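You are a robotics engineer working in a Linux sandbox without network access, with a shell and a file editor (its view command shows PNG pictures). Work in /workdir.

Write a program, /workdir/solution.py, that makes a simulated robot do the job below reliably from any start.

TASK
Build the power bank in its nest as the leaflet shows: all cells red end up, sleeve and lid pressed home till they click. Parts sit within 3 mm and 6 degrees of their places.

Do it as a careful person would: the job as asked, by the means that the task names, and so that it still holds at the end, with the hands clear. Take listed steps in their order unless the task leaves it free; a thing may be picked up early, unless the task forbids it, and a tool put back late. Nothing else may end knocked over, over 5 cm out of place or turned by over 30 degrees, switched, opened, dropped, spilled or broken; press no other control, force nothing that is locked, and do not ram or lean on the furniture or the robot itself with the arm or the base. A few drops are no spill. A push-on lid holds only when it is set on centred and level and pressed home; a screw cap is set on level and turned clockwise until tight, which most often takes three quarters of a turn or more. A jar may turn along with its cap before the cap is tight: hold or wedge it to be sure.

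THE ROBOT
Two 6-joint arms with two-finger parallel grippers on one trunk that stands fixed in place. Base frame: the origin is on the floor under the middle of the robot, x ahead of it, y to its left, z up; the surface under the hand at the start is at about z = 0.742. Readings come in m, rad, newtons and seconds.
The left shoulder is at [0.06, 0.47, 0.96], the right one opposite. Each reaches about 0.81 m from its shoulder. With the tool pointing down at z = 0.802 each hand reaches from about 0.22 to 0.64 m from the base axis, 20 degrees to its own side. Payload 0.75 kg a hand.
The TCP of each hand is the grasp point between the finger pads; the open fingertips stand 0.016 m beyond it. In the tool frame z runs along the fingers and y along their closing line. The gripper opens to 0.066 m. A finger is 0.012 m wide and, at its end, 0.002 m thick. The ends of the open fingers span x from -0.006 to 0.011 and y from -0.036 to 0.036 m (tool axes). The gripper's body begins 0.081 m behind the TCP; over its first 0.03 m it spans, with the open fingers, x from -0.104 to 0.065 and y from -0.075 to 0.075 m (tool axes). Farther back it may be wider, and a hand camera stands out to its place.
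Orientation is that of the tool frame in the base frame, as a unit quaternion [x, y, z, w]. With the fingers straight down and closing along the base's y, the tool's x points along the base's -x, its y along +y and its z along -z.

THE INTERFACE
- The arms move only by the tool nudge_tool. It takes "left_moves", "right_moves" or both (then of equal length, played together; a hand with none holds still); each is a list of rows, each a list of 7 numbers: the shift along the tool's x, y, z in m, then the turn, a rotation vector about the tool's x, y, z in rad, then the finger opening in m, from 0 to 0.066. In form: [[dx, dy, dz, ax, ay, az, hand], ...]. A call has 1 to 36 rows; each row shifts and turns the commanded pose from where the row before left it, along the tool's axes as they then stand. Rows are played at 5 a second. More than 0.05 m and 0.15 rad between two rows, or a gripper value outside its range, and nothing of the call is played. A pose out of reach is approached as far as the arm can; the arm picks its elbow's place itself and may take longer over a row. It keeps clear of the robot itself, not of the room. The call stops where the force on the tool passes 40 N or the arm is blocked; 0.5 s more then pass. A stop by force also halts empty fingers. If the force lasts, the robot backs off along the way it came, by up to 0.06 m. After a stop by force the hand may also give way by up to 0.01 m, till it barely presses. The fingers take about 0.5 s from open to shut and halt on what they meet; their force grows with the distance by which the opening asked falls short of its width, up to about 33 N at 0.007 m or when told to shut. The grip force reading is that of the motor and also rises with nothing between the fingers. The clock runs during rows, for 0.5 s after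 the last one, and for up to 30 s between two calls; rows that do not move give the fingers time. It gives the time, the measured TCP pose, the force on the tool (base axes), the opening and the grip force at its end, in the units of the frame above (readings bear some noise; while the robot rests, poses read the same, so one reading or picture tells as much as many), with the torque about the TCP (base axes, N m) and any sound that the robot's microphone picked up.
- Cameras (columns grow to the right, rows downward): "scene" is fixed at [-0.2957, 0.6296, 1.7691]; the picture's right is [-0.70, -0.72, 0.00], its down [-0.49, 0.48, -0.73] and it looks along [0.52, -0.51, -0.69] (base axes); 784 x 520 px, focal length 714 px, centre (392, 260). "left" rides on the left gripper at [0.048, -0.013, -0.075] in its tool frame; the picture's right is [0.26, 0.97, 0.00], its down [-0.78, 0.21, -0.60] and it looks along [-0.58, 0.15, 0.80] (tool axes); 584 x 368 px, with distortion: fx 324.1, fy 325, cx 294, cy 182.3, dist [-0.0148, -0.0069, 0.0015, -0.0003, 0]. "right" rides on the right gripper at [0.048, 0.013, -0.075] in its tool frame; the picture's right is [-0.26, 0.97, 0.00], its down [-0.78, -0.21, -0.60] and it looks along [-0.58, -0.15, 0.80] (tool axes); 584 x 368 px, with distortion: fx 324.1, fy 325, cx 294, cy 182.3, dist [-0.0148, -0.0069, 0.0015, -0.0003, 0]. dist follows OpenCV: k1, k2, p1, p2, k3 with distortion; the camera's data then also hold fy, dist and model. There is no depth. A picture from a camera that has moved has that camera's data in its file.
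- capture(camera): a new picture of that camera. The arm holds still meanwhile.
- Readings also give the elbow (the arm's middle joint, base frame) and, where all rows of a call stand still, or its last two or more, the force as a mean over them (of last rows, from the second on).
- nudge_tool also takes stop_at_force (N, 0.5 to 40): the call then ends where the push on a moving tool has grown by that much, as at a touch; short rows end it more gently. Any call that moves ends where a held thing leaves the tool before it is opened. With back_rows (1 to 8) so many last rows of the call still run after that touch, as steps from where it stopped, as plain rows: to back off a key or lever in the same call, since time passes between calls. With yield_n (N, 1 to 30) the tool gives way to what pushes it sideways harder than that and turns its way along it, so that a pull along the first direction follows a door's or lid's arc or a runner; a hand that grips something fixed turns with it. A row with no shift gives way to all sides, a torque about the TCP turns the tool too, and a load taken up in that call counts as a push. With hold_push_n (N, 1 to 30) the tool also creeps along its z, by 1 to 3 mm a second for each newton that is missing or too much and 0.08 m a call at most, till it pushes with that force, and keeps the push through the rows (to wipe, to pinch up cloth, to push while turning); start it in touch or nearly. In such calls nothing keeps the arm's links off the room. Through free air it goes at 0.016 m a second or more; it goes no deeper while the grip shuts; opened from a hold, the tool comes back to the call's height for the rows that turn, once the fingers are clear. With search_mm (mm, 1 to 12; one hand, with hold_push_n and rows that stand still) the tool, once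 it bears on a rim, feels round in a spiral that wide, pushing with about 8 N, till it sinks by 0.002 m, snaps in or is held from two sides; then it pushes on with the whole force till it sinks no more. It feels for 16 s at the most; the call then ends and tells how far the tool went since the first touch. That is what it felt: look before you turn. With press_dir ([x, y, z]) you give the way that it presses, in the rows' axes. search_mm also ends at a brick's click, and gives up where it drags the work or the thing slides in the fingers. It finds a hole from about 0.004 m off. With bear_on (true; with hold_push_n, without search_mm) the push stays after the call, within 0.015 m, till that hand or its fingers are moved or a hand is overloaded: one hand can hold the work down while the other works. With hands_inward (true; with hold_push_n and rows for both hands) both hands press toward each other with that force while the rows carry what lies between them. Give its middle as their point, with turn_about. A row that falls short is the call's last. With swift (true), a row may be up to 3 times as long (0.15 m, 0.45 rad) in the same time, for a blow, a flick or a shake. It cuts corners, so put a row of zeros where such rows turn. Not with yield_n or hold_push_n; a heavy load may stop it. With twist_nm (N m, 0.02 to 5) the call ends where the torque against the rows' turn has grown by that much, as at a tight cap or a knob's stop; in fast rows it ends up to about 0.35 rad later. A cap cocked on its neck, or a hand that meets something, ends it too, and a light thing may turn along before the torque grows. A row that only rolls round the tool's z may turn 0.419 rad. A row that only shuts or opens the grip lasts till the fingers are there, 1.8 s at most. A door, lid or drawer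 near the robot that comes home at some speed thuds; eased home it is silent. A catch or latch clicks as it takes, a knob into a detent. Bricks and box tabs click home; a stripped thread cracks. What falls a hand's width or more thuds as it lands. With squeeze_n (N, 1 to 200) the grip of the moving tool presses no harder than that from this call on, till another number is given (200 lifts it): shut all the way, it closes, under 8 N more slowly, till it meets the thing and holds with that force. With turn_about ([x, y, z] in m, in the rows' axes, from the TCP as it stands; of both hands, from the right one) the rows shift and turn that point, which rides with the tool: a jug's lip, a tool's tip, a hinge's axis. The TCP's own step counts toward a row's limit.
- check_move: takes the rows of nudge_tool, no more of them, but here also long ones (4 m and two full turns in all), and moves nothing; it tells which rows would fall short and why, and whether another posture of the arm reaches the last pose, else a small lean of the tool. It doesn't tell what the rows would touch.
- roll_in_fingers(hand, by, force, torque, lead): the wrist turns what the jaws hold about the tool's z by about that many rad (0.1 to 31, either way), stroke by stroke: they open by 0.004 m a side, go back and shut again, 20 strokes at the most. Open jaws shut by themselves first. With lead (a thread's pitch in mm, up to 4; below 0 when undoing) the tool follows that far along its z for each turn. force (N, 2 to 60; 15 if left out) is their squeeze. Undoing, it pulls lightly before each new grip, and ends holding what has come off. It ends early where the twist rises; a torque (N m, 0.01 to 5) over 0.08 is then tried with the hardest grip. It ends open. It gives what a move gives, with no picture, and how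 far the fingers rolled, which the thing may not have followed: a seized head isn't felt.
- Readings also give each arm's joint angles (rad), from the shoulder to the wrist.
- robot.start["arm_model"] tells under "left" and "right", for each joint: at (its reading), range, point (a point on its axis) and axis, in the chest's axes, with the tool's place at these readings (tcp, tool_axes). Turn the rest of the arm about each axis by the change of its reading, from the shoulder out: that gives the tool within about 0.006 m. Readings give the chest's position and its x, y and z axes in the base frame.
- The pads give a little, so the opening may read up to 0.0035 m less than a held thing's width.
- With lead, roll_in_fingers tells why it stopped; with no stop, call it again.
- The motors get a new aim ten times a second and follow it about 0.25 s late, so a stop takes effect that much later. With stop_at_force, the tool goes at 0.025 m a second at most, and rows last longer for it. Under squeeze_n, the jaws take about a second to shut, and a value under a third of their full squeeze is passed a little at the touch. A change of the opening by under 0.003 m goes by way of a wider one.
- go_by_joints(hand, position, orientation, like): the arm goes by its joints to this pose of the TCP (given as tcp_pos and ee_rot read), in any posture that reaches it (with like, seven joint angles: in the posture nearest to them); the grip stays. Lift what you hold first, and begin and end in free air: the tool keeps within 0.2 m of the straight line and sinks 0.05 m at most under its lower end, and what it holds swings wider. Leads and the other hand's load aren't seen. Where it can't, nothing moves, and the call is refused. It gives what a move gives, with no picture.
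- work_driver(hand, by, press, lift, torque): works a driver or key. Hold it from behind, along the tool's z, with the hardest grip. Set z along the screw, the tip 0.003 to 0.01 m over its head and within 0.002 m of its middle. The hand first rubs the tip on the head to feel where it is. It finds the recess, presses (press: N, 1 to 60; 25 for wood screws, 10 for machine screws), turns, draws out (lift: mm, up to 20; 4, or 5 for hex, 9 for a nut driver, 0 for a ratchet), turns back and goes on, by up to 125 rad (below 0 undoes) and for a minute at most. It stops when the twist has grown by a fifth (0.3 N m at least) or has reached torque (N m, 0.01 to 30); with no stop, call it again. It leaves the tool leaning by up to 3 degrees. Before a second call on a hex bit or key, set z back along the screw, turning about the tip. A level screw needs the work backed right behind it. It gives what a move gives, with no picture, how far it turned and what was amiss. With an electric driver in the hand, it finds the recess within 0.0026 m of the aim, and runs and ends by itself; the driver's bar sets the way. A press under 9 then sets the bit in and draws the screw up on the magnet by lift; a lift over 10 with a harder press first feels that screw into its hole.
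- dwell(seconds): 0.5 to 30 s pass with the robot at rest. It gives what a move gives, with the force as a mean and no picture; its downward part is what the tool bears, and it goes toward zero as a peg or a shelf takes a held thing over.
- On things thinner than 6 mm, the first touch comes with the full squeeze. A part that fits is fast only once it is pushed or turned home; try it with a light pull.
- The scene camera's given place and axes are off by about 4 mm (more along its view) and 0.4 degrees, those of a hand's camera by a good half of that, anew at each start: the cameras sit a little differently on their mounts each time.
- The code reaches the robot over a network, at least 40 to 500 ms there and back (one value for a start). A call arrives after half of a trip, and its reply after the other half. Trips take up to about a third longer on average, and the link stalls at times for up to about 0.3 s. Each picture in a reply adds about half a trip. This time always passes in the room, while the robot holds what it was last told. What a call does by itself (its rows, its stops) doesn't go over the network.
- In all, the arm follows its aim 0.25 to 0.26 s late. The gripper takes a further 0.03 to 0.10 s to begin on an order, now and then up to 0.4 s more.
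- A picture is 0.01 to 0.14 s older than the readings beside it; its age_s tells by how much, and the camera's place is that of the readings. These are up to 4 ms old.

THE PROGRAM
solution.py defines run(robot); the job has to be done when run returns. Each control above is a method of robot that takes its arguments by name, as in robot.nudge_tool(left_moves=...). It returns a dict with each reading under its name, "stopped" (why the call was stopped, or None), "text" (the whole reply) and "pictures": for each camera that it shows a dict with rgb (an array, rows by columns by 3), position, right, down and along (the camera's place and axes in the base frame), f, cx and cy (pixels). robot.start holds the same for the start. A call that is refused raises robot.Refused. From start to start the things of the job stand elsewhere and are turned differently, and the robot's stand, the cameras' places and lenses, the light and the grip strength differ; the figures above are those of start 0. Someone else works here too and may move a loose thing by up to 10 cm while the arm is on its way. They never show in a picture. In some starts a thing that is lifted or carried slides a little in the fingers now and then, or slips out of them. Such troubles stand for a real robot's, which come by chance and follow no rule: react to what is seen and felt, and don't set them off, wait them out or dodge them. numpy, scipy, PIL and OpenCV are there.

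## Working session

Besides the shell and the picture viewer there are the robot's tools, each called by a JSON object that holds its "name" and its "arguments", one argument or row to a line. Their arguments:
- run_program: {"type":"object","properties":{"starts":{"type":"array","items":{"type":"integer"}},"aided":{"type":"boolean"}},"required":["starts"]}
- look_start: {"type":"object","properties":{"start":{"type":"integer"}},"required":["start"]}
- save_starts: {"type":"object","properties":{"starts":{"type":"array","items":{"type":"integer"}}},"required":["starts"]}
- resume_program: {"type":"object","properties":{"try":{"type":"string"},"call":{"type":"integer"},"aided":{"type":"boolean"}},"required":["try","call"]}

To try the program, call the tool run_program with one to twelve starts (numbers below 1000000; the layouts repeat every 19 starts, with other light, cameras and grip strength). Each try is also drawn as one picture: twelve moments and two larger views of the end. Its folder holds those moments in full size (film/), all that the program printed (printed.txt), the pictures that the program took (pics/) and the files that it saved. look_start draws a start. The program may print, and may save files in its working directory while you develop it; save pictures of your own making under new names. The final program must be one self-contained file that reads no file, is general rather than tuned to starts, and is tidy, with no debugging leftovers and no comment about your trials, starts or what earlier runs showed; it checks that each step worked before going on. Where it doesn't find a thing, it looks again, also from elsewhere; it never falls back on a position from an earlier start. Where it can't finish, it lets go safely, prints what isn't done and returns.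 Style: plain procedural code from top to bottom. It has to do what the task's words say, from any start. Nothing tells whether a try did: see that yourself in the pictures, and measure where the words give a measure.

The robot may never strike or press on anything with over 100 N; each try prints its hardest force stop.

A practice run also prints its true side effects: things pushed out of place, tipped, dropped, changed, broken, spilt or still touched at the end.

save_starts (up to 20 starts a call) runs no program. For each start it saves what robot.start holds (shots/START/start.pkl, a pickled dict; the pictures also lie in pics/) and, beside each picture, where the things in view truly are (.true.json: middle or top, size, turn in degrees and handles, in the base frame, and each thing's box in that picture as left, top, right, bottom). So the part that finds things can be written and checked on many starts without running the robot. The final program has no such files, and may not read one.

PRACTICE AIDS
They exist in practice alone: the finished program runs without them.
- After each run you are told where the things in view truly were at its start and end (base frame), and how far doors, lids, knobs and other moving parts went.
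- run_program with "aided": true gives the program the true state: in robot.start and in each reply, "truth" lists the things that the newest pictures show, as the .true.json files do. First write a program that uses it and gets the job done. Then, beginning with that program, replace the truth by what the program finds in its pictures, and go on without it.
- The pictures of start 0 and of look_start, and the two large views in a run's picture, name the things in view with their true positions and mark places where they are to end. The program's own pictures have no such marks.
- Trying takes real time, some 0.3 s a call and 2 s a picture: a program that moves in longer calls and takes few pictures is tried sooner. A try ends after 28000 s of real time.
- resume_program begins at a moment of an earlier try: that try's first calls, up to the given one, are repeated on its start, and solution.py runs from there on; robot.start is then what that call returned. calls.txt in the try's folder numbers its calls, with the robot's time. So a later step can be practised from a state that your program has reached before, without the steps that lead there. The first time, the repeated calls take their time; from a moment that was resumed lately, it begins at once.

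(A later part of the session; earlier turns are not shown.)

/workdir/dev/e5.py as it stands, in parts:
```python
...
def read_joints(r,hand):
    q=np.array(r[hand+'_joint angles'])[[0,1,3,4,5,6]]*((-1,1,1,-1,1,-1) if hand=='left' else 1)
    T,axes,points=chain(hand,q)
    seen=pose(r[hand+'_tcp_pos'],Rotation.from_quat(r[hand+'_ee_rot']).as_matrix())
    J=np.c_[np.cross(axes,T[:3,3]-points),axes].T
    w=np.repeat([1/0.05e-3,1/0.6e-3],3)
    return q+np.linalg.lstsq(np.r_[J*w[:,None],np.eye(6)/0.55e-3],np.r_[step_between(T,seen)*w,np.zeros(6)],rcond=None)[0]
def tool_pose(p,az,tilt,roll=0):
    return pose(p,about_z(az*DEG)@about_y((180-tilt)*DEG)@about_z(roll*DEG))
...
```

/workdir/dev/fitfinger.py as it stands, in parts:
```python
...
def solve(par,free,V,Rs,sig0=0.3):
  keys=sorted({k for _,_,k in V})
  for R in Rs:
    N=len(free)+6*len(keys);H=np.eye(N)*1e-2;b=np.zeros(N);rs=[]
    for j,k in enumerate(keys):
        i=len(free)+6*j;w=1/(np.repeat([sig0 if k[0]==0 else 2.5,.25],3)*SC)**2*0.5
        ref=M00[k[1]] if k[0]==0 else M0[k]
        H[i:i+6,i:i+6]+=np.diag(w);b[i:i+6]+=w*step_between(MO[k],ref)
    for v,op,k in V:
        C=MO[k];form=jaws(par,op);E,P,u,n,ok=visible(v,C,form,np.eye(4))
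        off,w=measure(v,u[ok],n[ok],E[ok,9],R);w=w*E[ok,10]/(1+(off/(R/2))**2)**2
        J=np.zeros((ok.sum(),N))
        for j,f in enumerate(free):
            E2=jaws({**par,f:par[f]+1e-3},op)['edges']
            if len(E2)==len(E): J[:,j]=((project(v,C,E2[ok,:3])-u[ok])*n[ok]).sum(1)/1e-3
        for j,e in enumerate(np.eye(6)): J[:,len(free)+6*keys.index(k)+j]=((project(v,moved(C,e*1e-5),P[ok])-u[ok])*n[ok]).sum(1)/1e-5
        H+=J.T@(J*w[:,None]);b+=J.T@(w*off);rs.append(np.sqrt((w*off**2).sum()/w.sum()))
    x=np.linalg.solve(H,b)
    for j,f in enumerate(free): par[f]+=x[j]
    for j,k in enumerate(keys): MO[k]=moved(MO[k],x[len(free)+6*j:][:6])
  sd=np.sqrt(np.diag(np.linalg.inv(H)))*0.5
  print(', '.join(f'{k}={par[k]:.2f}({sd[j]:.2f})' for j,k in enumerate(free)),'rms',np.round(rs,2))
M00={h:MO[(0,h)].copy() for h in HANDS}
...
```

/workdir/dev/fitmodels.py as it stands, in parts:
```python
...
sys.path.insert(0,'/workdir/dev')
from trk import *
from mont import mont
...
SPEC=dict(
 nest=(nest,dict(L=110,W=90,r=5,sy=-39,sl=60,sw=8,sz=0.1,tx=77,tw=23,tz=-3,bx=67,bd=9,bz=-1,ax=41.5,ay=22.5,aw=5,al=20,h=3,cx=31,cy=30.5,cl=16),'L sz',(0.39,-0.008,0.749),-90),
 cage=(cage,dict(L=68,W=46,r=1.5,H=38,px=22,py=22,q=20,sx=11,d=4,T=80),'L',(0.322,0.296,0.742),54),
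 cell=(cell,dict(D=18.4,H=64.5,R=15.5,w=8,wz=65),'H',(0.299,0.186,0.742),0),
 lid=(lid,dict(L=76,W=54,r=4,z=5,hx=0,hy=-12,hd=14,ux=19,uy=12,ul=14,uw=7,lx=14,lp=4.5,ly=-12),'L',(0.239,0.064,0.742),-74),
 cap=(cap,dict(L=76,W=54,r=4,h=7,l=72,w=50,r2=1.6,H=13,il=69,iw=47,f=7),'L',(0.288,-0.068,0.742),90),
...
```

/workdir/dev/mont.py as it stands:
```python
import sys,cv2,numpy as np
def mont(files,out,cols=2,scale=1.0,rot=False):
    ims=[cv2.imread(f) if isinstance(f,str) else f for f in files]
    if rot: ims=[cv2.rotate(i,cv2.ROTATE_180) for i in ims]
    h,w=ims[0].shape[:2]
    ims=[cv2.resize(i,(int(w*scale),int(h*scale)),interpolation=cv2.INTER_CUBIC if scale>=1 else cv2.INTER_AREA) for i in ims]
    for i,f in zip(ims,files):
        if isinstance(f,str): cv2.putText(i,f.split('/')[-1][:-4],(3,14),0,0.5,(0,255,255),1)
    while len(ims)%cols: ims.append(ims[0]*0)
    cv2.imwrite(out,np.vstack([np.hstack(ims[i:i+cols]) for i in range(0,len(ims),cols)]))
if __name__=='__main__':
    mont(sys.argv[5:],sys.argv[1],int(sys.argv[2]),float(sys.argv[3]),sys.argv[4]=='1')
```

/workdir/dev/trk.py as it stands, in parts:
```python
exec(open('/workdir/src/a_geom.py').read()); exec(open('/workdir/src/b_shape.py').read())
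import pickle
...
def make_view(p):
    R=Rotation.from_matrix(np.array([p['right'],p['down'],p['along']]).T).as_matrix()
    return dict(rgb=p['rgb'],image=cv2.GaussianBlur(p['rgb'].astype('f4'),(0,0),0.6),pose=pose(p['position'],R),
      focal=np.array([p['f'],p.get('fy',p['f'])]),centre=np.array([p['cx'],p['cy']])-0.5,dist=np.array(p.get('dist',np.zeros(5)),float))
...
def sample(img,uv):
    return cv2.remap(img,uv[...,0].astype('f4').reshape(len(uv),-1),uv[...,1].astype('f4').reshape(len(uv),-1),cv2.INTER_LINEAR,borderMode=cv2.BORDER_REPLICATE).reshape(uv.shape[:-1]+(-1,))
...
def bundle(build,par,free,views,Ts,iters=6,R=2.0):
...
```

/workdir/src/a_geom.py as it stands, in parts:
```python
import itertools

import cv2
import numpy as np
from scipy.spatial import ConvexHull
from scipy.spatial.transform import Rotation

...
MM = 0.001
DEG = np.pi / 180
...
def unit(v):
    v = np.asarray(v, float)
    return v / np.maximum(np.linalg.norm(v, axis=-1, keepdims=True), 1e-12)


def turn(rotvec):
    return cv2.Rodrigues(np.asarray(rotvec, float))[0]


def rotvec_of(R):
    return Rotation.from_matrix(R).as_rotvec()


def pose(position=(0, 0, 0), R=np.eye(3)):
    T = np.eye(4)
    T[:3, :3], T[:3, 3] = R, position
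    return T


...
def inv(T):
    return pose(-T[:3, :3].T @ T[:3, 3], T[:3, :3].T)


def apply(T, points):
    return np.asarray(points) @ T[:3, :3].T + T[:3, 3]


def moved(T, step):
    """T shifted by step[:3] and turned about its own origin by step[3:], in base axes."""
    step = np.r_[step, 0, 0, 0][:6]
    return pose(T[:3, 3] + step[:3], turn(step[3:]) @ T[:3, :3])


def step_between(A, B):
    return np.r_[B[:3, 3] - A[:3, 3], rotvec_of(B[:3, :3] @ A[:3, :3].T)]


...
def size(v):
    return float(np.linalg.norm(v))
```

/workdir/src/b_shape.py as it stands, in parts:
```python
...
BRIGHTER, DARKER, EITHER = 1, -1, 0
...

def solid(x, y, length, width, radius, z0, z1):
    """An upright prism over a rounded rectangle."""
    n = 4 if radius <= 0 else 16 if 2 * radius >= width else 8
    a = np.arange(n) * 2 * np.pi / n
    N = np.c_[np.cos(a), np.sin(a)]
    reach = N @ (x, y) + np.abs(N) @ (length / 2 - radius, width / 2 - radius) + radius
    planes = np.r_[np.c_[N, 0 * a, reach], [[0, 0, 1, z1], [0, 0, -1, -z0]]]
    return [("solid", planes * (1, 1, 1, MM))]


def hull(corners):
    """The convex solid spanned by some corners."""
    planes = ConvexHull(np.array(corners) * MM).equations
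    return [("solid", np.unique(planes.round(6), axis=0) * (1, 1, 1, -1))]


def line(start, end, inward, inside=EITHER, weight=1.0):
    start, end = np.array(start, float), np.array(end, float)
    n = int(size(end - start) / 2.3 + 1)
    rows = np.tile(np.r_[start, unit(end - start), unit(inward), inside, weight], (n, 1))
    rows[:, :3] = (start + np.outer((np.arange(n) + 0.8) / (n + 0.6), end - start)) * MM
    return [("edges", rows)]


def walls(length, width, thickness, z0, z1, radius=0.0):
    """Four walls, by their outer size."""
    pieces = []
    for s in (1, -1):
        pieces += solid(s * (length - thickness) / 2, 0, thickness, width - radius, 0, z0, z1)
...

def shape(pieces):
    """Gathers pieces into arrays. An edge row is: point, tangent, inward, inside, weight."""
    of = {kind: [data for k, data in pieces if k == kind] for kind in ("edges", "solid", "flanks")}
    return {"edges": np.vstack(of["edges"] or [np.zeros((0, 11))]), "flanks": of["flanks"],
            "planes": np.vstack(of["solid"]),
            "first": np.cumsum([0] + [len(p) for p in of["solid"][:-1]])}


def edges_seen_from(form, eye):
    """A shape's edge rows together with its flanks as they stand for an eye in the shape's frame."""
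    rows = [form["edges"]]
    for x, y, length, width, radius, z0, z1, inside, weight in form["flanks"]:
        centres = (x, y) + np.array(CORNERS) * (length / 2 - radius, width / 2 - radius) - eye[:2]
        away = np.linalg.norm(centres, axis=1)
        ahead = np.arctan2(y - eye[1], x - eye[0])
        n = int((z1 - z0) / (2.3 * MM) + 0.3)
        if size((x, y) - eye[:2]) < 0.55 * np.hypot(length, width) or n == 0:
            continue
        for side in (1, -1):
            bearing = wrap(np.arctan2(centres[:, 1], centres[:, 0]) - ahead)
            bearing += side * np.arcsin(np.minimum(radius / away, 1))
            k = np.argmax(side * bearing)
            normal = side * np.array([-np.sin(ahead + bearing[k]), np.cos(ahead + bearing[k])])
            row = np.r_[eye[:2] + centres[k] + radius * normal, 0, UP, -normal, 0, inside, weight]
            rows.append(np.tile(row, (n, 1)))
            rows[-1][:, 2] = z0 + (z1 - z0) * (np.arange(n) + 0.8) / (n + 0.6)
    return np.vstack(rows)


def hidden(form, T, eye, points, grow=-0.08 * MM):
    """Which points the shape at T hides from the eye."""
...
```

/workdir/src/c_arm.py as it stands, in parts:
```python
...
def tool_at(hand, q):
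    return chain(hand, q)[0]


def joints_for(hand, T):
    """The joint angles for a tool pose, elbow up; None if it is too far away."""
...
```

```bash
cd /workdir; python3 - <<'E'
import pickle,numpy as np,itertools
exec(open('src/a_geom.py').read());exec(open('src/c_arm.py').read())
np.set_printoptions(linewidth=250,formatter={'float':lambda x:f'{x:6.2f}'})
L=pickle.load(open('runs/008_start2/log.pkl','rb'))
rd=lambda x,s:np.round(x/s)*s
C={'none':lambda R:R}
for s in (0.002,0.004,0.005,0.01,0.02,0.5*DEG,DEG,0.25*DEG):
    C[f'rotvec{s:.4f}']=lambda R,s=s:turn(rd(rotvec_of(R),s))
    C[f'quat{s:.4f}']=lambda R,s=s:Rotation.from_quat(rd(Rotation.from_matrix(R).as_quat(),s)).as_matrix()
    C[f'mat{s:.4f}']=lambda R,s=s:Rotation.from_matrix(rd(R,s)).as_matrix()
    for a,b in itertools.permutations(range(3),2):
        def f(R,s=s,a=a,b=b):
            M=np.zeros((3,3));M[:,a]=unit(rd(R[:,a],s));v=rd(R[:,b],s);M[:,b]=unit(v-v@M[:,a]*M[:,a]);c=3-a-b;M[:,c]=np.cross(M[:,(c+1)%3],M[:,(c+2)%3]);return M
        C[f'6d{a}{b}_{s:.4f}']=f
    for o in ('xyz','zyx','XYZ','ZYZ','ZXZ','zxy','yxz'): C[f'{o}{s:.4f}']=lambda R,s=s,o=o:Rotation.from_euler(o,rd(Rotation.from_matrix(R).as_euler(o),s)).as_matrix()
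res=[]
for n,f in C.items():
    X=[];Y=[];Z=[]
    for k in range(75,150,15):
        B=L[k:k+15];Ts=[tool_at('right',b[2]) for b in B]
        A=np.array([joints_for('right',pose(T[:3,3],f(T[:3,:3]))) for T in Ts]);A0=np.array([b[2] for b in B]);Q=np.array([b[3] for b in B])
        X.append(np.diff(A-A0,axis=0));Y.append(np.diff(Q-A0,axis=0))
    X=np.vstack(X)[:,3:].ravel();Y=np.vstack(Y)[:,3:].ravel()
    res.append((np.corrcoef(X,Y)[0,1] if X.std()>1e-9 else 0,n,X.std()*1000,Y.std()*1000))
for r in sorted(res)[::-1][:6]: print(r)
E
```

```text
(np.float64(0.20850166042984838), 'ZYZ0.0050', np.float64(2.4733024228252813), np.float64(2.7511286832894495))
(np.float64(0.19664501625278472), '6d12_0.0087', np.float64(3.150472898649584), np.float64(2.7511286832894495))
(np.float64(0.1788043888930837), 'xyz0.0040', np.float64(2.3385665767707837), np.float64(2.7511286832894495))
(np.float64(0.17200046412607906), 'xyz0.0050', np.float64(2.761134304827405), np.float64(2.7511286832894495))
(np.float64(0.1697264749592348), 'XYZ0.0050', np.float64(2.4768976725525724), np.float64(2.7511286832894495))
(np.float64(0.16972647495922727), 'zyx0.0050', np.float64(2.476897672552566), np.float64(2.7511286832894495))
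```

```bash
cd /workdir; cat > dev/e6.py <<'E'
def run(robot):
    log=[];hand='right'
    T0=tool_pose([0.39,-0.08,0.92],90,25)
    def joints(q):
        T=tool_at(hand,q)
        return robot.go_by_joints(hand=hand,position=[float(x) for x in T[:3,3]],orientation=[float(x) for x in Rotation.from_matrix(T[:3,:3]).as_quat()])
    U=tool_pose([0.30,0.25,1.0],0,0)
    robot.go_by_joints(hand='left',position=list(U[:3,3]),orientation=list(Rotation.from_matrix(U[:3,:3]).as_quat()))
    q0=joints_for(hand,T0);joints(q0);q=q0.copy()
    def rows(path,still=1,**kw):
        nonlocal q
        R=[]
        for p in path:
            D=inv(tool_at(hand,q))@tool_at(hand,p);q=p;R.append([float(x) for x in (*D[:3,3],*rotvec_of(D[:3,:3]),0.066)])
        r=robot.nudge_tool(right_moves=R+[[0]*6+[0.066]]*still,**kw);return r
    back=np.array([.02,.04,.03,.03,.03,.03])
    for tag,ks in (('same',[0]*8),('bend',range(16)),('bend again',range(8))):
        for k in ks:
            p=q0.copy();p[4]+=0.001*k
            r=rows([p-back,p-back,p-back*.6,p-back*.3,p-back*.1,p]);log.append((tag,p,read_joints(r,hand)))
    for tag,kw in (('swift',dict(swift=True)),('stopF',dict(stop_at_force=30)),('still5',dict(still=5))):
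        for k in range(12):
            p=q.copy();p[4]+=0.002
            r=rows([p],**kw);log.append((tag,p,read_joints(r,hand)))
    for k in range(30):
        p=joints_for(hand,moved(tool_at(hand,q),[0.0003,0,0]))
        r=rows([p]);log.append(('x0.3',p,read_joints(r,hand)))
    for k in range(20):
        p=joints_for(hand,moved(tool_at(hand,q),[0,0,-0.0005]))
        r=rows([p]);log.append(('z0.5',p,read_joints(r,hand)))
    pickle.dump(log,open('log.pkl','wb'))
E
cat src/a_geom.py src/c_arm.py dev/e5.py dev/e6.py > solution.py
```

```text
(no output)
```

{"name": "run_program", "arguments": {
  "starts": [2]
}}

```text
start 2: the program ran to its end; ended at 165 s after 120 calls; force stops 0; side effects: none; picture: runs/009_start2/film.png
truly, at the start (base frame, m): bottom cap middle [0.326, -0.039, 0.749], turned 22.0 degrees; green contact board middle [0.465, -0.22, 0.756], turned -90.0 degrees; cell cage middle [0.445, 0.407, 0.782], turned 91.0 degrees; cell middle [0.379, 0.336, 0.774], turned 134.0 degrees; cell middle [0.561, 0.253, 0.772], turned 169.0 degrees; cell middle [0.465, 0.215, 0.779], turned -10.0 degrees; cell middle [0.516, 0.182, 0.774], turned 95.0 degrees; cell middle [0.353, 0.045, 0.774], turned 109.0 degrees; cell middle [0.362, -0.142, 0.774], turned -126.0 degrees; blue contact board middle [0.465, -0.32, 0.759], turned -90.0 degrees; red control board middle [0.465, -0.42, 0.76], turned -90.0 degrees; power button middle [0.353, -0.194, 0.748], turned 164.0 degrees; sleeve middle [0.334, -0.413, 0.781], turned -106.0 degrees; port lid middle [0.352, -0.306, 0.749], turned 157.0 degrees; cell stand middle [0.465, 0.195, 0.753], turned -90.0 degrees; board rest middle [0.465, -0.32, 0.748], turned -90.0 degrees
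truly, at the end (base frame, m): bottom cap middle [0.326, -0.039, 0.749], turned 22.0 degrees; green contact board middle [0.465, -0.22, 0.756], turned -90.0 degrees; cell cage middle [0.445, 0.407, 0.782], turned 91.0 degrees; cell middle [0.379, 0.336, 0.774], turned 134.0 degrees; cell middle [0.561, 0.253, 0.772], turned 169.0 degrees; cell middle [0.465, 0.215, 0.779], turned -10.0 degrees; cell middle [0.516, 0.182, 0.774], turned 95.0 degrees; cell middle [0.353, 0.045, 0.774], turned 109.0 degrees; cell middle [0.362, -0.142, 0.774], turned -126.0 degrees; blue contact board middle [0.465, -0.32, 0.759], turned -90.0 degrees; red control board middle [0.465, -0.42, 0.76], turned -90.0 degrees; power button middle [0.353, -0.194, 0.748], turned 164.0 degrees; sleeve middle [0.334, -0.413, 0.781], turned -106.0 degrees; port lid middle [0.352, -0.306, 0.749], turned 157.0 degrees; leaflet middle [0.629, -0.062, 0.873], turned -90.0 degrees; board rest middle [0.465, -0.32, 0.748], turned -90.0 degrees
```

```bash
cd /workdir; python3 - <<'E'
import pickle,numpy as np
exec(open('src/a_geom.py').read());exec(open('src/c_arm.py').read())
np.set_printoptions(linewidth=220,formatter={'float':lambda x:f'{x:5.1f}'})
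L=pickle.load(open('runs/009_start2/log.pkl','rb'))
for tag in dict.fromkeys(l[0] for l in L):
    B=[l for l in L if l[0]==tag];print(tag)
    D=np.array([b[1]-b[2] for b in B]).T*1000
    for j in ((3,4,5) if tag in('swift','stopF','still5') else range(6)): print(' ',j,D[j])
    if tag[0] in 'xz': print(np.array([tool_at('right',b[1])[:3,3]-tool_at('right',b[2])[:3,3] for b in B]).T*1000)
E
```

```text
same
  0 [  2.3   3.4   4.9   1.5   1.6   1.9   3.6   3.9]
  1 [ -5.6  -5.1  -5.1  -3.4  -7.9  -4.1  -6.2  -3.4]
  2 [  0.8  -4.5  -5.2  -3.0  -0.1  -3.6  -4.0  -2.6]
  3 [  9.1   3.5   2.4   6.1   6.0   6.5   1.3   4.0]
  4 [  0.1   1.6  -4.9   1.9  -3.4   3.4   4.0   1.3]
  5 [ -0.8   0.6   4.6   0.3  -0.5  -1.9   7.2   4.6]
bend
  0 [  6.1   2.8   4.5   2.5   1.0   2.3   2.3   3.6   5.4   3.0   3.5   2.5   4.8   1.7   2.2   4.8]
  1 [ -2.8  -7.7  -6.2  -2.5  -4.4  -2.2  -6.0  -4.9  -2.2  -2.9  -2.3   0.1  -2.9  -1.7  -0.4  -1.6]
  2 [ -4.3   5.3   2.3  -4.6  -1.0  -6.9  -2.7  -2.8  -7.0  -3.3  -8.5  -6.3  -4.3  -6.9  -3.2  -3.1]
  3 [  0.8   7.0   5.4   3.8   5.7   2.6   6.4   4.9   0.4   5.3   6.2   6.9   6.7   5.7   6.9   8.6]
  4 [  2.3  -0.9   1.8   5.4   6.3   6.8   0.6   0.5   5.2  -0.7   6.2   2.5   5.3   3.0   3.4   1.4]
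  5 [  9.3   2.5   6.6   4.3   0.7   2.2   0.7   3.7   3.0   1.8   2.6  -0.8   0.3   0.3  -4.3   0.4]
bend again
  0 [  3.4   5.6   4.1   4.1   3.4   2.5   3.9   4.1]
  1 [ -1.6  -4.2  -4.2  -0.9  -0.9  -4.9   0.6  -2.2]
  2 [ -0.1   2.5  -0.0  -4.4  -7.8  -1.2  -2.9  -4.5]
  3 [  9.2   5.4   6.9   6.3   7.4  12.3  11.5   8.8]
  4 [ -0.3   1.0   2.0   2.9   8.1  -0.4   4.0   1.9]
  5 [ -3.0  -0.8   2.1   2.3   0.0  -7.1   2.5  -3.4]
swift
  3 [  7.0   7.1   7.8   7.8   6.9   7.5   7.5   8.7   8.7   8.7   9.0   9.1]
  4 [  4.5   6.2   7.9  10.0  -0.3   1.5   3.6  -4.4  -2.4  -0.3   1.6   3.5]
  5 [ -2.7  -2.6  -2.9  -2.9  -6.5  -6.9  -6.9  -6.8  -6.9  -6.8  -6.4  -4.0]
stopF
  3 [  7.5   6.9   6.8   6.7   5.8   7.1   7.4   7.3   7.3   6.8   6.8   7.7]
  4 [ -1.1   0.2   1.9   4.6   5.9   1.3   2.7   5.3   7.3   1.0   3.1   4.0]
  5 [ -4.1  -4.1  -4.1  -4.0  -4.9  -4.5  -4.7  -4.6  -4.6  -6.3  -6.3  -6.7]
still5
  3 [  7.5   7.6   3.1   2.1   2.0   2.1   2.1   6.8   7.1   7.0   7.1   7.0]
  4 [  6.7   8.7  -3.5  -2.9  -1.0   0.4   2.5  -3.3  -1.9   0.2   1.7   4.4]
  5 [ -6.6  -6.5   2.1   2.4   2.5   2.4   2.4  -4.7  -4.8  -4.9  -4.9  -4.9]
x0.3
  0 [  2.1   1.7   1.1   0.7   0.4  -0.1  -0.5  -0.9  -1.2  -1.6  -1.9  -0.6  -0.8  -1.2  -1.5  -1.9  -2.0  -2.3  -1.0  -1.5  -1.9  -2.3  -2.6  -1.1  -1.4  -1.9  -2.4  -2.9  -3.0  -3.3]
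  1 [ -8.7  -8.3  -7.7  -7.0  -6.7  -6.0  -5.4  -5.1  -4.6  -3.9  -3.4  -3.4  -2.9  -2.2  -3.6  -3.0  -4.2  -4.0  -3.8  -3.2  -2.4  -2.2  -1.6  -3.2  -2.8  -2.7  -2.5  -1.5  -3.1  -2.7]
  2 [ -4.5  -5.0  -6.3  -7.4  -8.0  -9.1 -10.2 -10.5 -11.5 -12.2 -13.1 -11.2 -12.1 -13.3 -12.8 -13.7 -14.1 -14.1 -13.6 -14.3 -15.4 -15.4 -16.3 -15.8 -16.0 -16.2 -15.1 -15.3 -16.2 -16.5]
  3 [  7.0   7.0   6.9   6.9   6.8   6.8   6.9   7.0   7.0   6.8   6.8   6.9   6.7   6.6   6.7   6.6   6.7   6.8   6.6   6.5   6.4   6.5   6.5   6.1   6.2   6.2   6.2   6.2   6.3   6.4]
  4 [  4.6   4.2   4.7   5.3   5.6   6.2   6.5   6.5   7.2   7.7   8.4   5.9   6.4   7.0   6.8   8.1   8.9   8.9   7.7   8.3   9.5   9.6  10.2   9.9  10.1  10.2   9.1   8.9   9.9  10.3]
  5 [ -5.2  -5.4  -5.7  -6.0  -6.2  -6.4  -4.4  -4.7  -4.9  -5.1  -5.3  -5.9  -4.3  -4.5  -4.8  -4.9  -5.0  -5.3  -5.0  -5.3  -5.4  -5.8  -6.0  -4.3  -3.8  -4.2  -4.8  -5.1  -5.1  -5.4]
[[ -0.9  -0.6  -0.2   0.1   0.3   0.6   0.9   1.1   1.3   1.5   1.7   1.2   1.4   1.7   1.8   1.9   1.9   2.0   1.6   1.8   2.0   2.1   2.3   1.8   1.9   2.1   2.2   2.4   2.6   2.7]
 [  2.3   2.3   2.3   2.3   2.3   2.3   2.3   2.3   2.3   2.2   2.2   2.5   2.5   2.5   2.4   2.3   2.3   2.2   2.6   2.5   2.4   2.3   2.3   2.7   2.6   2.5   2.2   2.1   2.2   2.1]
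 [  6.0   6.0   6.1   6.1   6.1   6.1   6.1   6.1   6.1   6.0   6.0   5.5   5.5   5.5   6.0   6.0   6.7   6.6   6.4   6.3   6.2   6.1   6.1   6.7   6.6   6.6   6.2   5.7   6.8   6.7]]
z0.5
  0 [ -3.2  -1.6  -1.5  -1.5  -1.3  -1.3  -0.7  -1.0  -1.2  -1.5  -1.0  -0.5  -0.6  -0.5  -0.9  -0.9  -0.7  -0.6  -0.7  -0.5]
  1 [ -2.1  -2.2  -2.1  -2.0  -2.1  -1.8  -2.7  -3.3  -4.0  -7.5  -7.9  -8.8  -9.0  -8.4  -9.5  -8.9  -9.0  -8.4  -8.4  -7.7]
  2 [-15.5 -13.6 -12.1 -10.7 -11.1 -10.0  -8.9  -8.0  -7.6  -6.6  -4.8  -4.3  -2.9  -2.0  -1.0  -0.8   0.4   1.0   2.3   2.2]
  3 [  6.7   7.0   7.5   7.7   8.0   8.4   8.6   8.6   8.9   6.1   4.5   5.4   5.6   6.0   5.1   4.3   4.3   4.7   5.4   5.1]
  4 [  8.9   8.5   6.7   5.3   3.8   2.8   2.9   3.2   3.7   3.0  -0.2  -1.7  -3.2  -4.4  -5.8  -3.0  -5.2  -6.5  -5.6  -5.9]
  5 [ -6.0  -4.2  -4.8  -5.5  -5.2  -5.8  -4.3  -5.5  -6.0  -2.8  -3.7  -3.4  -4.7  -5.3  -5.8  -2.3  -3.0  -3.6  -2.8  -4.4]
[[  2.6   1.6   1.5   1.4   1.6   1.6   1.1   1.0   0.9   1.3   1.4   1.3   1.3   1.2   1.5   1.0   1.1   1.1   0.6   0.6]
 [  2.1   2.3   2.3   2.2   2.5   2.5   2.5   2.2   2.1   1.6   1.5   1.9   1.8   1.8   1.5   1.0   1.1   1.2   0.9   0.9]
 [  6.1   5.6   5.2   4.7   4.9   4.5   4.6   4.6   4.8   6.1   5.7   6.1   5.8   5.3   5.5   5.0   4.8   4.3   3.9   3.6]]
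```

```bash
cd /workdir; cat > dev/gam.py <<'E'
import sys
sys.path.insert(0,'/workdir/dev')
from fitmodels import *
import trk
def measure(view,u,n,sign,R):
    s=np.arange(-R-1.5,R+1.6,0.5)
    t=np.c_[n[:,1],-n[:,0]]
    pr=sum(sample(view['lin'],u[:,None]+s[None,:,None]*n[:,None]+k*t[:,None]) for k in (-1.2,0,1.2))/3
    m=pr.mean((1,2),keepdims=True)
    pr=pr*255/G*m**(1/G-1)
    d=(pr[:,2:]-pr[:,:-2]);s=s[1:-1]
    g=np.linalg.norm(d,axis=2)/3**.5
    lum=d.mean(2)
    bad=(sign[:,None]*lum< -0.3*g)
    pk=(g[:,1:-1]>=g[:,:-2])&(g[:,1:-1]>g[:,2:])&~bad[:,1:-1]
    st=g[:,1:-1]
    sc=np.where(pk,st/(st+8)*np.exp(-0.5*(s[1:-1]/(0.6*R))**2),0)
    k=sc.argmax(1);i=np.arange(len(u))
    a,b,c=g[i,k],g[i,k+1],g[i,k+2]
    off=s[k+1]+0.25*(a-c)/np.minimum(a-2*b+c,-1e-6)
    w=np.where((sc[i,k]>0)&(b>2.0),(b/(b+6))**2,0)
    return np.clip(off,-R-1,R+1),w
trk.measure=measure
for name in ('cage','nest','sleeve','green','lid'):
  for G in (1.0,2.2):
    build,par0,fixed,c,yaw=SPEC[name]
    par,idx,Ts=pickle.load(open(f'/workdir/dev/fit_{name}.pkl','rb'))
    V=[make_view(L[i][2]) for i in idx]
    for v in V: v['lin']=cv2.GaussianBlur((v['rgb'].astype('f4')/255)**G+1e-4,(0,0),0.6)
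    print(name,G,end=' ');bundle(build,par,[k for k in par if k not in fixed.split()],V,Ts,6,2.0)
E
python3 dev/gam.py
```

```text
cage 1.0 W=46.07(0.03), r=2.64(0.07), H=35.69(0.13), px=21.93(0.01), py=21.93(0.02), q=18.86(0.01), sx=10.97(0.02), d=4.30(0.02), T=78.23(0.19) rms [0.16 0.16 0.12 0.13 0.15 0.13]
cage 2.2 W=45.97(0.03), r=2.52(0.07), H=35.93(0.14), px=22.00(0.01), py=22.01(0.02), q=19.32(0.02), sx=11.00(0.02), d=4.00(0.02), T=78.86(0.19) rms [0.15 0.17 0.11 0.13 0.13 0.1 ]
nest 1.0 W=91.92(0.05), r=5.23(0.08), sy=-40.12(0.03), sl=60.56(0.10), sw=8.16(0.03), tx=76.94(0.03), tw=23.71(0.03), tz=-3.03(0.03), bx=67.11(0.03), bd=8.99(0.04), bz=-0.13(0.04), ax=41.55(0.02), ay=23.49(0.03), aw=5.13(0.02), al=19.13(0.06), h=3.99(0.03), cx=30.49(0.03), cy=30.46(0.02), cl=14.85(0.05) rms [0.2  0.16 0.16 0.19 0.21 0.16 0.15 0.16 0.19 0.23]
nest 2.2 W=91.88(0.05), r=5.05(0.08), sy=-40.26(0.02), sl=60.68(0.10), sw=8.20(0.03), tx=77.00(0.03), tw=23.50(0.03), tz=-3.03(0.03), bx=67.30(0.03), bd=8.88(0.04), bz=-0.06(0.04), ax=41.68(0.02), ay=23.56(0.03), aw=5.04(0.02), al=19.15(0.06), h=4.12(0.03), cx=30.58(0.03), cy=30.55(0.02), cl=14.81(0.05) rms [0.2  0.16 0.15 0.2  0.21 0.16 0.15 0.17 0.19 0.24]
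sleeve 1.0 W=53.81(0.04), r=4.40(0.08), H=78.89(0.22), il=72.29(0.04), iw=50.26(0.04), ir=2.57(0.09) rms [0.15 0.15 0.16 0.13 0.21 0.16]
sleeve 2.2 W=53.81(0.04), r=4.19(0.07), H=79.64(0.23), il=72.76(0.03), iw=50.70(0.04), ir=2.67(0.09) rms [0.13 0.16 0.16 0.13 0.19 0.18]
green 1.0 W=45.88(0.05), r=2.16(0.11), px=22.17(0.02), py=22.20(0.03), d=9.78(0.02), z=2.51(0.02) rms [0.21 0.2  0.2  0.21 0.2  0.2 ]
green 2.2 W=45.94(0.06), r=2.22(0.12), px=22.16(0.02), py=22.21(0.03), d=9.59(0.02), z=2.47(0.02) rms [0.21 0.19 0.2  0.22 0.2  0.2 ]
lid 1.0 W=54.08(0.07), r=4.45(0.12), z=4.09(0.15), hx=-0.02(0.05), hy=-11.52(0.04), hd=13.96(0.05), ux=19.01(0.03), uy=11.98(0.03), ul=14.71(0.06), uw=7.29(0.04), lx=14.20(0.07), lp=4.56(0.03), ly=-11.76(0.04) rms [0.23 0.18 0.24 0.2  0.2 ]
lid 2.2 W=54.06(0.08), r=4.41(0.12), z=3.19(0.13), hx=-0.03(0.05), hy=-11.50(0.04), hd=14.47(0.05), ux=19.03(0.03), uy=12.01(0.03), ul=15.25(0.06), uw=7.80(0.04), lx=14.21(0.08), lp=4.57(0.04), ly=-11.99(0.04) rms [0.21 0.18 0.22 0.19 0.2 ]
```

```bash
cd /workdir; cat > src/e_vision.py <<'E'
# ----------------------------------------------------------------------------
# Pictures: laying a shape's edges onto the edges that a picture shows.
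# ----------------------------------------------------------------------------

GAMMA = 2.2
BEARINGS = 16


def view_of(picture):
    """A picture with its lens. Edges are measured in linear light, where blur does not shift them."""
    axes = np.array([picture["right"], picture["down"], picture["along"]]).T
    light = (((np.arange(256) + 0.5) / 256) ** GAMMA).astype("f4")[picture["rgb"]]
    grey = picture["rgb"].astype("f4").mean(axis=2)
    grain = np.median(np.abs(cv2.Laplacian(cv2.GaussianBlur(grey, (0, 0), 0.6), cv2.CV_32F)))
    return Record(rgb=picture["rgb"], light=cv2.GaussianBlur(light, (0, 0), 0.6), faint=0.8 + 0.5 * grain,
                  stated=pose(picture["position"], Rotation.from_matrix(axes).as_matrix()),
                  focal=np.array([picture["f"], picture.get("fy", picture["f"])]),
                  centre=np.array([picture["cx"], picture["cy"]]) - 0.5,
                  dist=np.array(picture.get("dist", np.zeros(5)), float), evidence={})


def project(view, points):
    p = (points - view.pose[:3, 3]) @ view.pose[:3, :3]
    x, y = np.moveaxis(np.clip(p[..., :2] / np.maximum(p[..., 2:], MM), -2, 2), -1, 0)
    k1, k2, p1, p2, k3 = view.dist
    r = x * x + y * y
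    gain = 1 + r * (k1 + r * (k2 + r * k3))
    bent = (x * gain + 2 * p1 * x * y + p2 * (r + 2 * x * x), y * gain + p1 * (r + 2 * y * y) + 2 * p2 * x * y)
    return np.stack(bent, axis=-1) * view.focal + view.centre


def in_picture(view, pixels, border=4):
    height, width = view.rgb.shape[:2]
    return (pixels > border).all(axis=-1) & (pixels < (width - 1 - border, height - 1 - border)).all(axis=-1)


def sample(image, pixels):
    grid = pixels.astype("f4").reshape(len(pixels), -1, 2)
    values = cv2.remap(image, grid, None, cv2.INTER_LINEAR, borderMode=cv2.BORDER_REPLICATE)
    return values.reshape(pixels.shape[:-1] + (-1,))


def unhidden(view, points, blinds):
    """Which points lie in the picture and behind none of the blinds: (shape, pose, growth)."""
    eye = view.pose[:3, 3]
    seen = in_picture(view, project(view, points))
    nearer = points + 1.5 * MM * unit(eye - points)
    for form, T, grow in blinds:
        middle = apply(T, form["middle"]) - eye
        rays = nearer - eye
        along = np.clip(rays @ middle / (rays * rays).sum(axis=1), 0, 1)
        near = seen & (np.linalg.norm(rays * along[:, None] - middle, axis=1) < form["radius"] + grow)
        if near.any():
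            seen[near] = ~hidden(form, T, eye, nearer[near], grow)
    return seen


def visible_edges(view, form, T, blinds):
    """The shape's edge rows that the camera can see, and their share of all that face it."""
    eye = view.pose[:3, 3]
    rows = edges_seen_from(form, apply(inv(T), eye))
    rows = rows[~hidden(form, T, eye, apply(T, rows[:, :3]))]
    seen = unhidden(view, apply(T, rows[:, :3]), blinds)
    return rows[seen], seen.sum() / max(len(seen), 1)


def outline(view, rows, T):
    """Edge rows in the picture: pixels, inward normals, and the pixels' motion per step of the pose."""
    points, axes = apply(T, rows[:, :3]), view.pose[:3, :3]
    p = (points - view.pose[:3, 3]) @ axes
    flow = (axes.T[:2] - (p[:, :2] / p[:, 2:])[:, :, None] * axes[:, 2]) * (view.focal / p[:, 2:])[:, :, None]
    tangent = np.einsum("nij,nj->ni", flow, rows[:, 3:6] @ T[:3, :3].T)
    inward = np.einsum("nij,nj->ni", flow, rows[:, 6:9] @ T[:3, :3].T)
    normal = unit(np.c_[-tangent[:, 1], tangent[:, 0]])
    normal[(normal * inward).sum(axis=1) < 0] *= -1
    motion = np.concatenate([flow, np.cross((points - T[:3, 3])[:, None], flow)], axis=2)
    return project(view, points), normal, motion


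def nearest_edges(view, pixels, normal, inside, reach):
    """For each pixel: how far along its normal the best edge lies, and how distinct it is (0 to 1)."""
    s = np.arange(-reach - 1.5, reach + 1.6, 0.5)
    across = pixels[:, None] + s[:, None] * normal[:, None]
    profile = sum(sample(view.light, across + k * normal[:, None, ::-1] * (1, -1)) for k in (-1.2, 0, 1.2)) / 3
    profile *= 255 / GAMMA * profile.mean(axis=(1, 2), keepdims=True) ** (1 / GAMMA - 1)
    slope = profile[:, 2:] - profile[:, :-2]
    strength = np.sqrt((slope * slope).mean(axis=2))
    middle = strength[:, 1:-1]
    peak = (middle >= strength[:, :-2]) & (middle > strength[:, 2:]) & (middle > view.faint)
    peak &= inside[:, None] * slope[:, 1:-1].mean(axis=2) > -0.3 * middle
    score = peak * middle / (middle + 8) * np.exp(-0.5 * (s[2:-2] / (0.6 * reach)) ** 2)
    i, k = np.arange(len(pixels)), score.argmax(axis=1)
    before, at, after = strength[i, k], strength[i, k + 1], strength[i, k + 2]
    offset = s[k + 2] + np.clip(0.25 * (before - after) / np.minimum(before - 2 * at + after, -1e-6), -0.5, 0.5)
    return offset, (score[i, k] > 0) * (at / (at + 3 * view.faint)) ** 2


def evidence_maps(view, slack):
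    """Per bearing, how surely an edge that brightens that way lies within `slack` pixels of each pixel."""
    if not view.evidence:
        smooth = cv2.GaussianBlur(view.rgb.astype("f4"), (0, 0), 0.8)
        gx, gy = (cv2.Sobel(smooth, cv2.CV_32F, *d, scale=1 / 8) for d in ((1, 0), (0, 1)))
        xx, yy, xy = (cv2.transform(g, np.full((1, 3), 1 / 3)) for g in (gx * gx, gy * gy, gx * gy))
        strength, angle = np.sqrt(xx + yy), 0.5 * np.arctan2(2 * xy, xx - yy)
        c, s = np.cos(angle), np.sin(angle)
        here = np.indices(angle.shape, dtype="f4")
        beside = [cv2.remap(strength, here[1] + k * c, here[0] + k * s, cv2.INTER_LINEAR) for k in (1, -1)]
        ridge = (strength >= np.maximum(*beside)) * strength ** 2 / (strength ** 2 + (2.5 * view.faint) ** 2)
        brightens = (gx.mean(axis=2) * c + gy.mean(axis=2) * s) / (strength + 1e-6)
        maps = []
        for a in np.arange(BEARINGS) * 2 * np.pi / BEARINGS:
            agree = c * float(np.cos(a)) + s * float(np.sin(a))
            maps.append(ridge * np.clip(8 * np.abs(agree) - 6.7, 0, 1) * (agree * brightens > -0.3))
        view.evidence[0] = (np.array(maps) * 255).astype("u1")
    if slack not in view.evidence:
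        disc = cv2.getStructuringElement(cv2.MORPH_ELLIPSE, (2 * slack + 1, 2 * slack + 1))
        maps = np.array([cv2.GaussianBlur(cv2.dilate(m, disc), (0, 0), 0.6 * slack) for m in view.evidence[0]])
        maps[:, (0, -1)] = maps[:, :, (0, -1)] = 0
        view.evidence[slack] = np.r_[maps, np.maximum(maps, np.roll(maps, BEARINGS // 2, axis=0))]
    return view.evidence[slack]


def likely_poses(view, rows, T, spread, count):
    """Scores a grid of poses within the covariance `spread` of T; gives the best as (score, pose)."""
    rows = rows[np.linspace(0, len(rows) - 1, min(len(rows), 90)).astype(int)]
    pixels, normal, motion = outline(view, rows, T)
    root = np.linalg.cholesky(spread + 1e-12 * np.eye(6))
    across = np.einsum("ni,nij->nj", normal, motion) @ root
    _, sway, ways = np.linalg.svd(across / np.sqrt(len(rows)), full_matrices=False)
    pitch = 1.2
    while np.prod(2 * np.round(2.6 * sway / pitch) + 1) > 12000:
        pitch *= 1.15
    axes = [np.arange(-n, n + 1) * pitch / max(s, 1e-9) for s, n in zip(sway, np.round(2.6 * sway / pitch))]
    grid = np.stack(np.meshgrid(*axes), axis=-1).reshape(-1, len(axes))
    grid = grid[(grid * grid).sum(axis=1) < 3.3 ** 2]
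    steps = grid @ ways @ root.T
    maps = evidence_maps(view, int(min(round(pitch), 5)))
    bearing = np.arctan2(normal[:, 1], normal[:, 0]) + np.pi * (rows[:, 9] == DARKER)
    layer = np.round(bearing * BEARINGS / (2 * np.pi)).astype(int) % BEARINGS + BEARINGS * (rows[:, 9] == EITHER)
    u, v = (np.clip(pixels[:, k] + 0.5 + steps @ motion[:, k].T, 0, maps.shape[2 - k] - 1).astype(int)
            for k in (0, 1))
    score = maps[layer, v, u] @ rows[:, 10] / (255 * rows[:, 10].sum()) - 0.004 * (grid * grid).sum(axis=1)
    best = []
    while len(best) < count and score.max() > 0:
        k = score.argmax()
        best.append((score[k], moved(T, steps[k])))
        score[np.linalg.norm((grid - grid[k]) * sway, axis=1) < 2.1 * pitch] = 0
    return best


def refine(view, form, start, T, spread, blinds, reaches=(3.5, 2.5, 2.0, 1.5)):
    """Fits a shape from `start`, held near T by the covariance `spread`; None if too little of it shows.

    The answer gives the pose, the share of the visible edges that the picture bears out, and the
    picture's own knowledge of the pose as an information matrix and a gradient."""
    hold, fitted = np.linalg.inv(spread + 1e-12 * np.eye(6)), start
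    for i, reach in enumerate(reaches):
        if i % 2 == 0:
            rows, shown = visible_edges(view, form, fitted, blinds)
        if len(rows) < 12:
            return None
        pixels, normal, motion = outline(view, rows, fitted)
        offset, distinct = nearest_edges(view, pixels, normal, rows[:, 9], reach)
        J, step = np.einsum("ni,nij->nj", normal, motion), np.zeros(6)
        for scale in (reach, reach / 2, reach / 3):
            weight = distinct * rows[:, 10] / (1 + ((offset - J @ step) / scale) ** 2) ** 2
            weight /= 0.25 ** 2 + 0.04 ** 2 * weight.sum()
            knowledge = J.T @ (J * weight[:, None])
            step = np.linalg.solve(knowledge + hold, J.T @ (weight * offset) + hold @ step_between(fitted, T))
        fitted, miss = moved(fitted, step), offset - J @ step
    borne = np.minimum(distinct / 0.2, 1) / (1 + (miss / 0.7) ** 4)
    away = step_between(T, fitted)
    return Record(pose=fitted, support=borne @ rows[:, 10] / rows[:, 10].sum(), shown=shown,
                  knowledge=knowledge, gradient=J.T @ (weight * miss), surprise=np.sqrt(away @ hold @ away))


def locate(view, form, T, spread, blinds, tries=3):
    """The best fit of a shape that is expected at T with the covariance `spread`, or None."""
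    rows, _ = visible_edges(view, form, T, blinds)
    if len(rows) < 12:
        return None
    _, normal, motion = outline(view, rows, T)
    J = np.einsum("ni,nij->nj", normal, motion)
    starts = [T]
    if np.einsum("ni,ij,nj->", J, spread, J) / len(J) > 1.2 ** 2:
        starts += [start for _, start in likely_poses(view, rows, T, spread, tries)]
    fits = [refine(view, form, start, T, spread, blinds) for start in starts]
    return max(filter(None, fits), key=lambda fit: fit.support - 0.004 * fit.surprise ** 2, default=None)
E
python3 - <<'E'
s=open('/workdir/src/a_geom.py').read()
s=s.replace("import itertools\n","import itertools\nfrom types import SimpleNamespace as Record\n")
open('/workdir/src/a_geom.py','w').write(s)
s=open('/workdir/src/b_shape.py').read()
s=s.replace("from scipy.spatial import ConvexHull\n","")
a=s.index('def shape(');b=s.index('def edges_seen_from')
s=s[:a]+'''def shape(pieces):
    """Gathers pieces into arrays. An edge row is: point, tangent, inward, inside, weight."""
    of = {kind: [data for k, data in pieces if k == kind] for kind in ("edges", "solid", "flanks")}
    corners = np.vstack([corners for _, corners in of["solid"]])
    middle = (corners.min(axis=0) + corners.max(axis=0)) / 2
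    return {"edges": np.vstack(of["edges"] or [np.zeros((0, 11))]), "flanks": of["flanks"],
            "planes": np.vstack([planes for planes, _ in of["solid"]]),
            "first": np.cumsum([0] + [len(planes) for planes, _ in of["solid"][:-1]]),
            "corners": corners, "middle": middle, "radius": np.linalg.norm(corners - middle, axis=1).max()}


'''+s[b:]
a=s.index('def solid(');b=s.index('def line(')
s=s[:a]+'''def hull(corners):
    """The convex solid spanned by some corners: its planes, and the corners themselves."""
    corners = np.array(corners) * MM
    planes = np.unique(ConvexHull(corners).equations.round(6), axis=0)
    return [("solid", (planes * (1, 1, 1, -1), corners))]


def solid(x, y, length, width, radius, z0, z1):
    """An upright prism over a rounded rectangle."""
    n = 0 if radius <= 0 else 4 if 2 * radius >= width else 1
    corners = [(x + sx * (length / 2 - radius) + radius * np.cos(a),
                y + sy * (width / 2 - radius) + radius * np.sin(a), z)
               for k, (sx, sy) in enumerate(CORNERS) for z in (z0, z1)
               for a in (k + np.linspace(0, 1, n + 1)) * np.pi / 2]
    return hull(np.unique(np.round(corners, 6), axis=0))


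'''+s[b:]
open('/workdir/src/b_shape.py','w').write(s)
E
cat > dev/lib.py <<'E'
import glob,pickle,json,time,sys,os
for _f in sorted(glob.glob('/workdir/src/*.py')): exec(compile(open(_f).read(),_f,'exec'))
sys.path.insert(0,'/workdir/dev')
from mont import mont
np.set_printoptions(precision=2,suppress=True,linewidth=200)
SC=np.repeat([MM,DEG],3)
def overlay(view,items,blinds=(),S=3,box=None,pad=12,px=520,gamma=0.8):
    im=cv2.resize((255*(view.rgb[:,:,::-1]/255)**gamma).astype('u1'),None,fx=S,fy=S,interpolation=cv2.INTER_CUBIC);U=[]
    for form,T in items:
        rows,_=visible_edges(view,form,T,[(f,t,0) for f,t in items if t is not T]+list(blinds));u=project(view,apply(T,rows[:,:3]))
        for p in u: cv2.circle(im,tuple(np.round(((p+.5)*S-.5)*8).astype(int)),9,(255,0,255),-1,cv2.LINE_AA,3)
        U.append(u)
    if box=='all': return cv2.resize(im,None,fx=px/im.shape[1],fy=px/im.shape[1],interpolation=cv2.INTER_AREA)[::-1,::-1].copy()
    U=np.vstack(U)
    if box is None: c=(U.min(0)+U.max(0))/2;r=np.ptp(U,axis=0).max()/2+pad
    else: c,r=np.array(box[:2]),box[2]
    A=np.array([[-1,0,(c[0]+r)*S],[0,-1,(c[1]+r)*S]])*(px/(2*r*S))
    return cv2.warpAffine(im,A,(px,px),flags=cv2.INTER_AREA)
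def bundle(build,par,free,views,Ts,iters=6,R=2.0):
    par=dict(par)
    for it in range(iters):
        form=build(par);forms=[build({**par,k:par[k]+1e-2}) for k in free]
        N=len(free)+6*len(views);H=np.eye(N)*1e-2;b=np.zeros(N);rs=[]
        for i,(v,T) in enumerate(zip(views,Ts)):
            eye=v.pose[:3,3];E=edges_seen_from(form,apply(inv(T),eye));P=apply(T,E[:,:3])
            ok=~hidden(form,T,eye,P)&unhidden(v,P,getattr(v,'blinds',()))
            u,n,mo=outline(v,E[ok],T)
            off,w=nearest_edges(v,u,n,E[ok,9],R);w=w*E[ok,10]/(1+(off/(R/3))**2)**2
            J=np.zeros((ok.sum(),N))
            for j,f in enumerate(forms):
                E2=edges_seen_from(f,apply(inv(T),eye))
                if len(E2)==len(E): J[:,j]=((project(v,apply(T,E2[ok,:3]))-u)*n).sum(1)/1e-2
            J[:,len(free)+6*i:][:,:6]=np.einsum('ni,nij->nj',n,mo)
            H+=J.T@(J*w[:,None]);b+=J.T@(w*off);rs.append(np.sqrt((w*off**2).sum()/w.sum()))
        x=np.linalg.solve(H,b)
        for j,k in enumerate(free): par[k]+=x[j]
        Ts=[moved(T,x[len(free)+6*i:][:6]) for i,T in enumerate(Ts)]
    sd=np.sqrt(np.diag(np.linalg.inv(H)))*0.3
    print(', '.join(f'{k}={par[k]:.2f}'+(f'({sd[j]:.2f})' if sd[j]>.08 else '') for j,k in enumerate(free)),'rms',np.round(np.mean(rs),2))
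    return par,Ts
E
sed -e 's/^from trk import \*/from lib import */' -e '/^if __name__/,$d' dev/fitmodels.py > dev/spec.py
cat > dev/refit.py <<'E'
import sys
sys.path.insert(0,'/workdir/dev')
from spec import *
for name in SPEC:
    build,par0,fixed,c,yaw=SPEC[name]
    par,idx,Ts=pickle.load(open(f'/workdir/dev/fit_{name}.pkl','rb'))
    V=[view_of(L[i][2]) for i in idx]
    for v in V: v.pose=v.stated
    if name=='green': par['px']=22;par['L']=67.45;par['W']=45.5;par['py']=22;fixed='px';Ts=[moved(T,(T[:3,3]-v.pose[:3,3])*-0.008) for T,v in zip(Ts,V)]
    if name in('blue','red'): par['hx']=11;fixed='hx' if 0 else fixed
    print(name,end=' ');par,Ts=bundle(build,par,[k for k in par if k not in fixed.split()],V,Ts,7,2.0)
    form=build(par);t=time.time();rng=np.random.default_rng(0);sg=np.array([6,6,6,2,2,4])*SC
    F=[locate(v,form,moved(T,rng.normal(size=6)*sg*.8),np.diag(sg**2),[]) for v,T in zip(V,Ts)]
    print('   support',np.array([f.support for f in F]),'err',np.array([size(step_between(f.pose,T)[:3])*1000 for f,T in zip(F,Ts)]),'t',round((time.time()-t)/len(V),3),'faint',round(V[0].faint,2))
    pickle.dump((par,idx,Ts),open(f'/workdir/dev/fit2_{name}.pkl','wb'))
print(sorted({l[0] for l in L}))
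E
python3 dev/refit.py
```

```text
nest W=91.88, r=5.06, sy=-40.26, sl=60.70(0.09), sw=8.20, tx=77.00, tw=23.51, tz=-3.03, bx=67.30, bd=8.88, bz=-0.06, ax=41.68, ay=23.56, aw=5.04, al=19.15, h=4.12, cx=30.58, cy=30.55, cl=14.80 rms 0.19
   support [0.93 0.96 0.91 0.88 0.83 0.86 0.91 0.91 0.84 0.81] err [0.   0.02 0.02 0.   0.02 0.01 0.02 0.   0.   0.03] t 0.072 faint 1.6
cage W=45.97, r=2.53, H=35.93(0.13), px=22.00, py=22.01, q=19.31, sx=11.00, d=4.00, T=78.86(0.18) rms 0.13
   support [0.97 0.97 0.97 0.98 0.97 0.99] err [0.02 0.05 0.01 0.   0.   0.01] t 0.053 faint 1.5
cell D=19.40(0.24), R=16.64(0.22), w=8.62(0.13), wz=65.60(0.09) rms 0.25
   support [0.84 0.83 0.82] err [0.62 0.35 0.54] t 0.038 faint 1.52
lid W=54.06, r=4.39(0.10), z=3.21(0.12), hx=-0.03, hy=-11.50, hd=14.46, ux=19.03, uy=12.01, ul=15.24, uw=7.80, lx=14.20, lp=4.57, ly=-11.99 rms 0.2
   support [0.87 0.87 0.88 0.83 0.92] err [0.05 0.04 0.04 0.07 0.04] t 0.044 faint 1.48
cap W=54.11, r=3.43(0.12), h=7.87, l=72.00, w=49.96, r2=2.21(0.15), H=13.72, il=69.67, iw=47.36, f=8.09 rms 0.22
   support [0.79 0.63 0.78 0.75 0.81 0.46] err [0.02 3.56 0.01 0.03 0.03 2.19] t 0.055 faint 1.69
green L=67.51, W=45.61, r=2.21(0.11), py=22.05, d=9.52, z=2.46 rms 0.2
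   support [0.9  0.94 0.93 0.91 0.94 0.94] err [0.   0.01 0.   0.02 0.03 0.04] t 0.046 faint 1.76
blue W=44.07, r=2.29(3.00), hx=11.02, d=5.61, bx=27.03, bw=4.87, bl=36.03, bz=6.70 rms 0.17
   support [0.91 0.9  0.97 0.95 0.97 0.97] err [0.04 0.01 0.01 0.05 0.03 0.02] t 0.049 faint 1.7
red W=43.97, r=2.35(0.11), hx=11.00, d=5.55, ux=19.01, uy=12.04, ul=14.72, uw=7.25, uz=10.13, ax=-22.01, ay=-11.03, aw=9.51, az=2.40(0.08), bx=22.03, by=-11.02, bw=8.96, bz=5.74(0.10), sy=-11.50, sw=7.90, sz=3.65(0.09), td=4.82, tz=7.34(0.15) rms 0.16
   support [0.96 0.97 0.97 0.95 0.96 0.95] err [0.01 0.02 0.   0.02 0.01 0.01] t 0.047 faint 1.69
sleeve W=53.80, r=4.20, H=79.65(0.22), il=72.75, iw=50.70, ir=2.67(0.09) rms 0.16
   support [0.99 0.79 0.88 0.75 0.93 0.86] err [0.08 1.98 0.11 1.79 0.01 0.09] t 0.051 faint 1.72
['blue', 'button', 'cage', 'cap', 'cell', 'green', 'lid', 'nest', 'red', 'sleeve']
```

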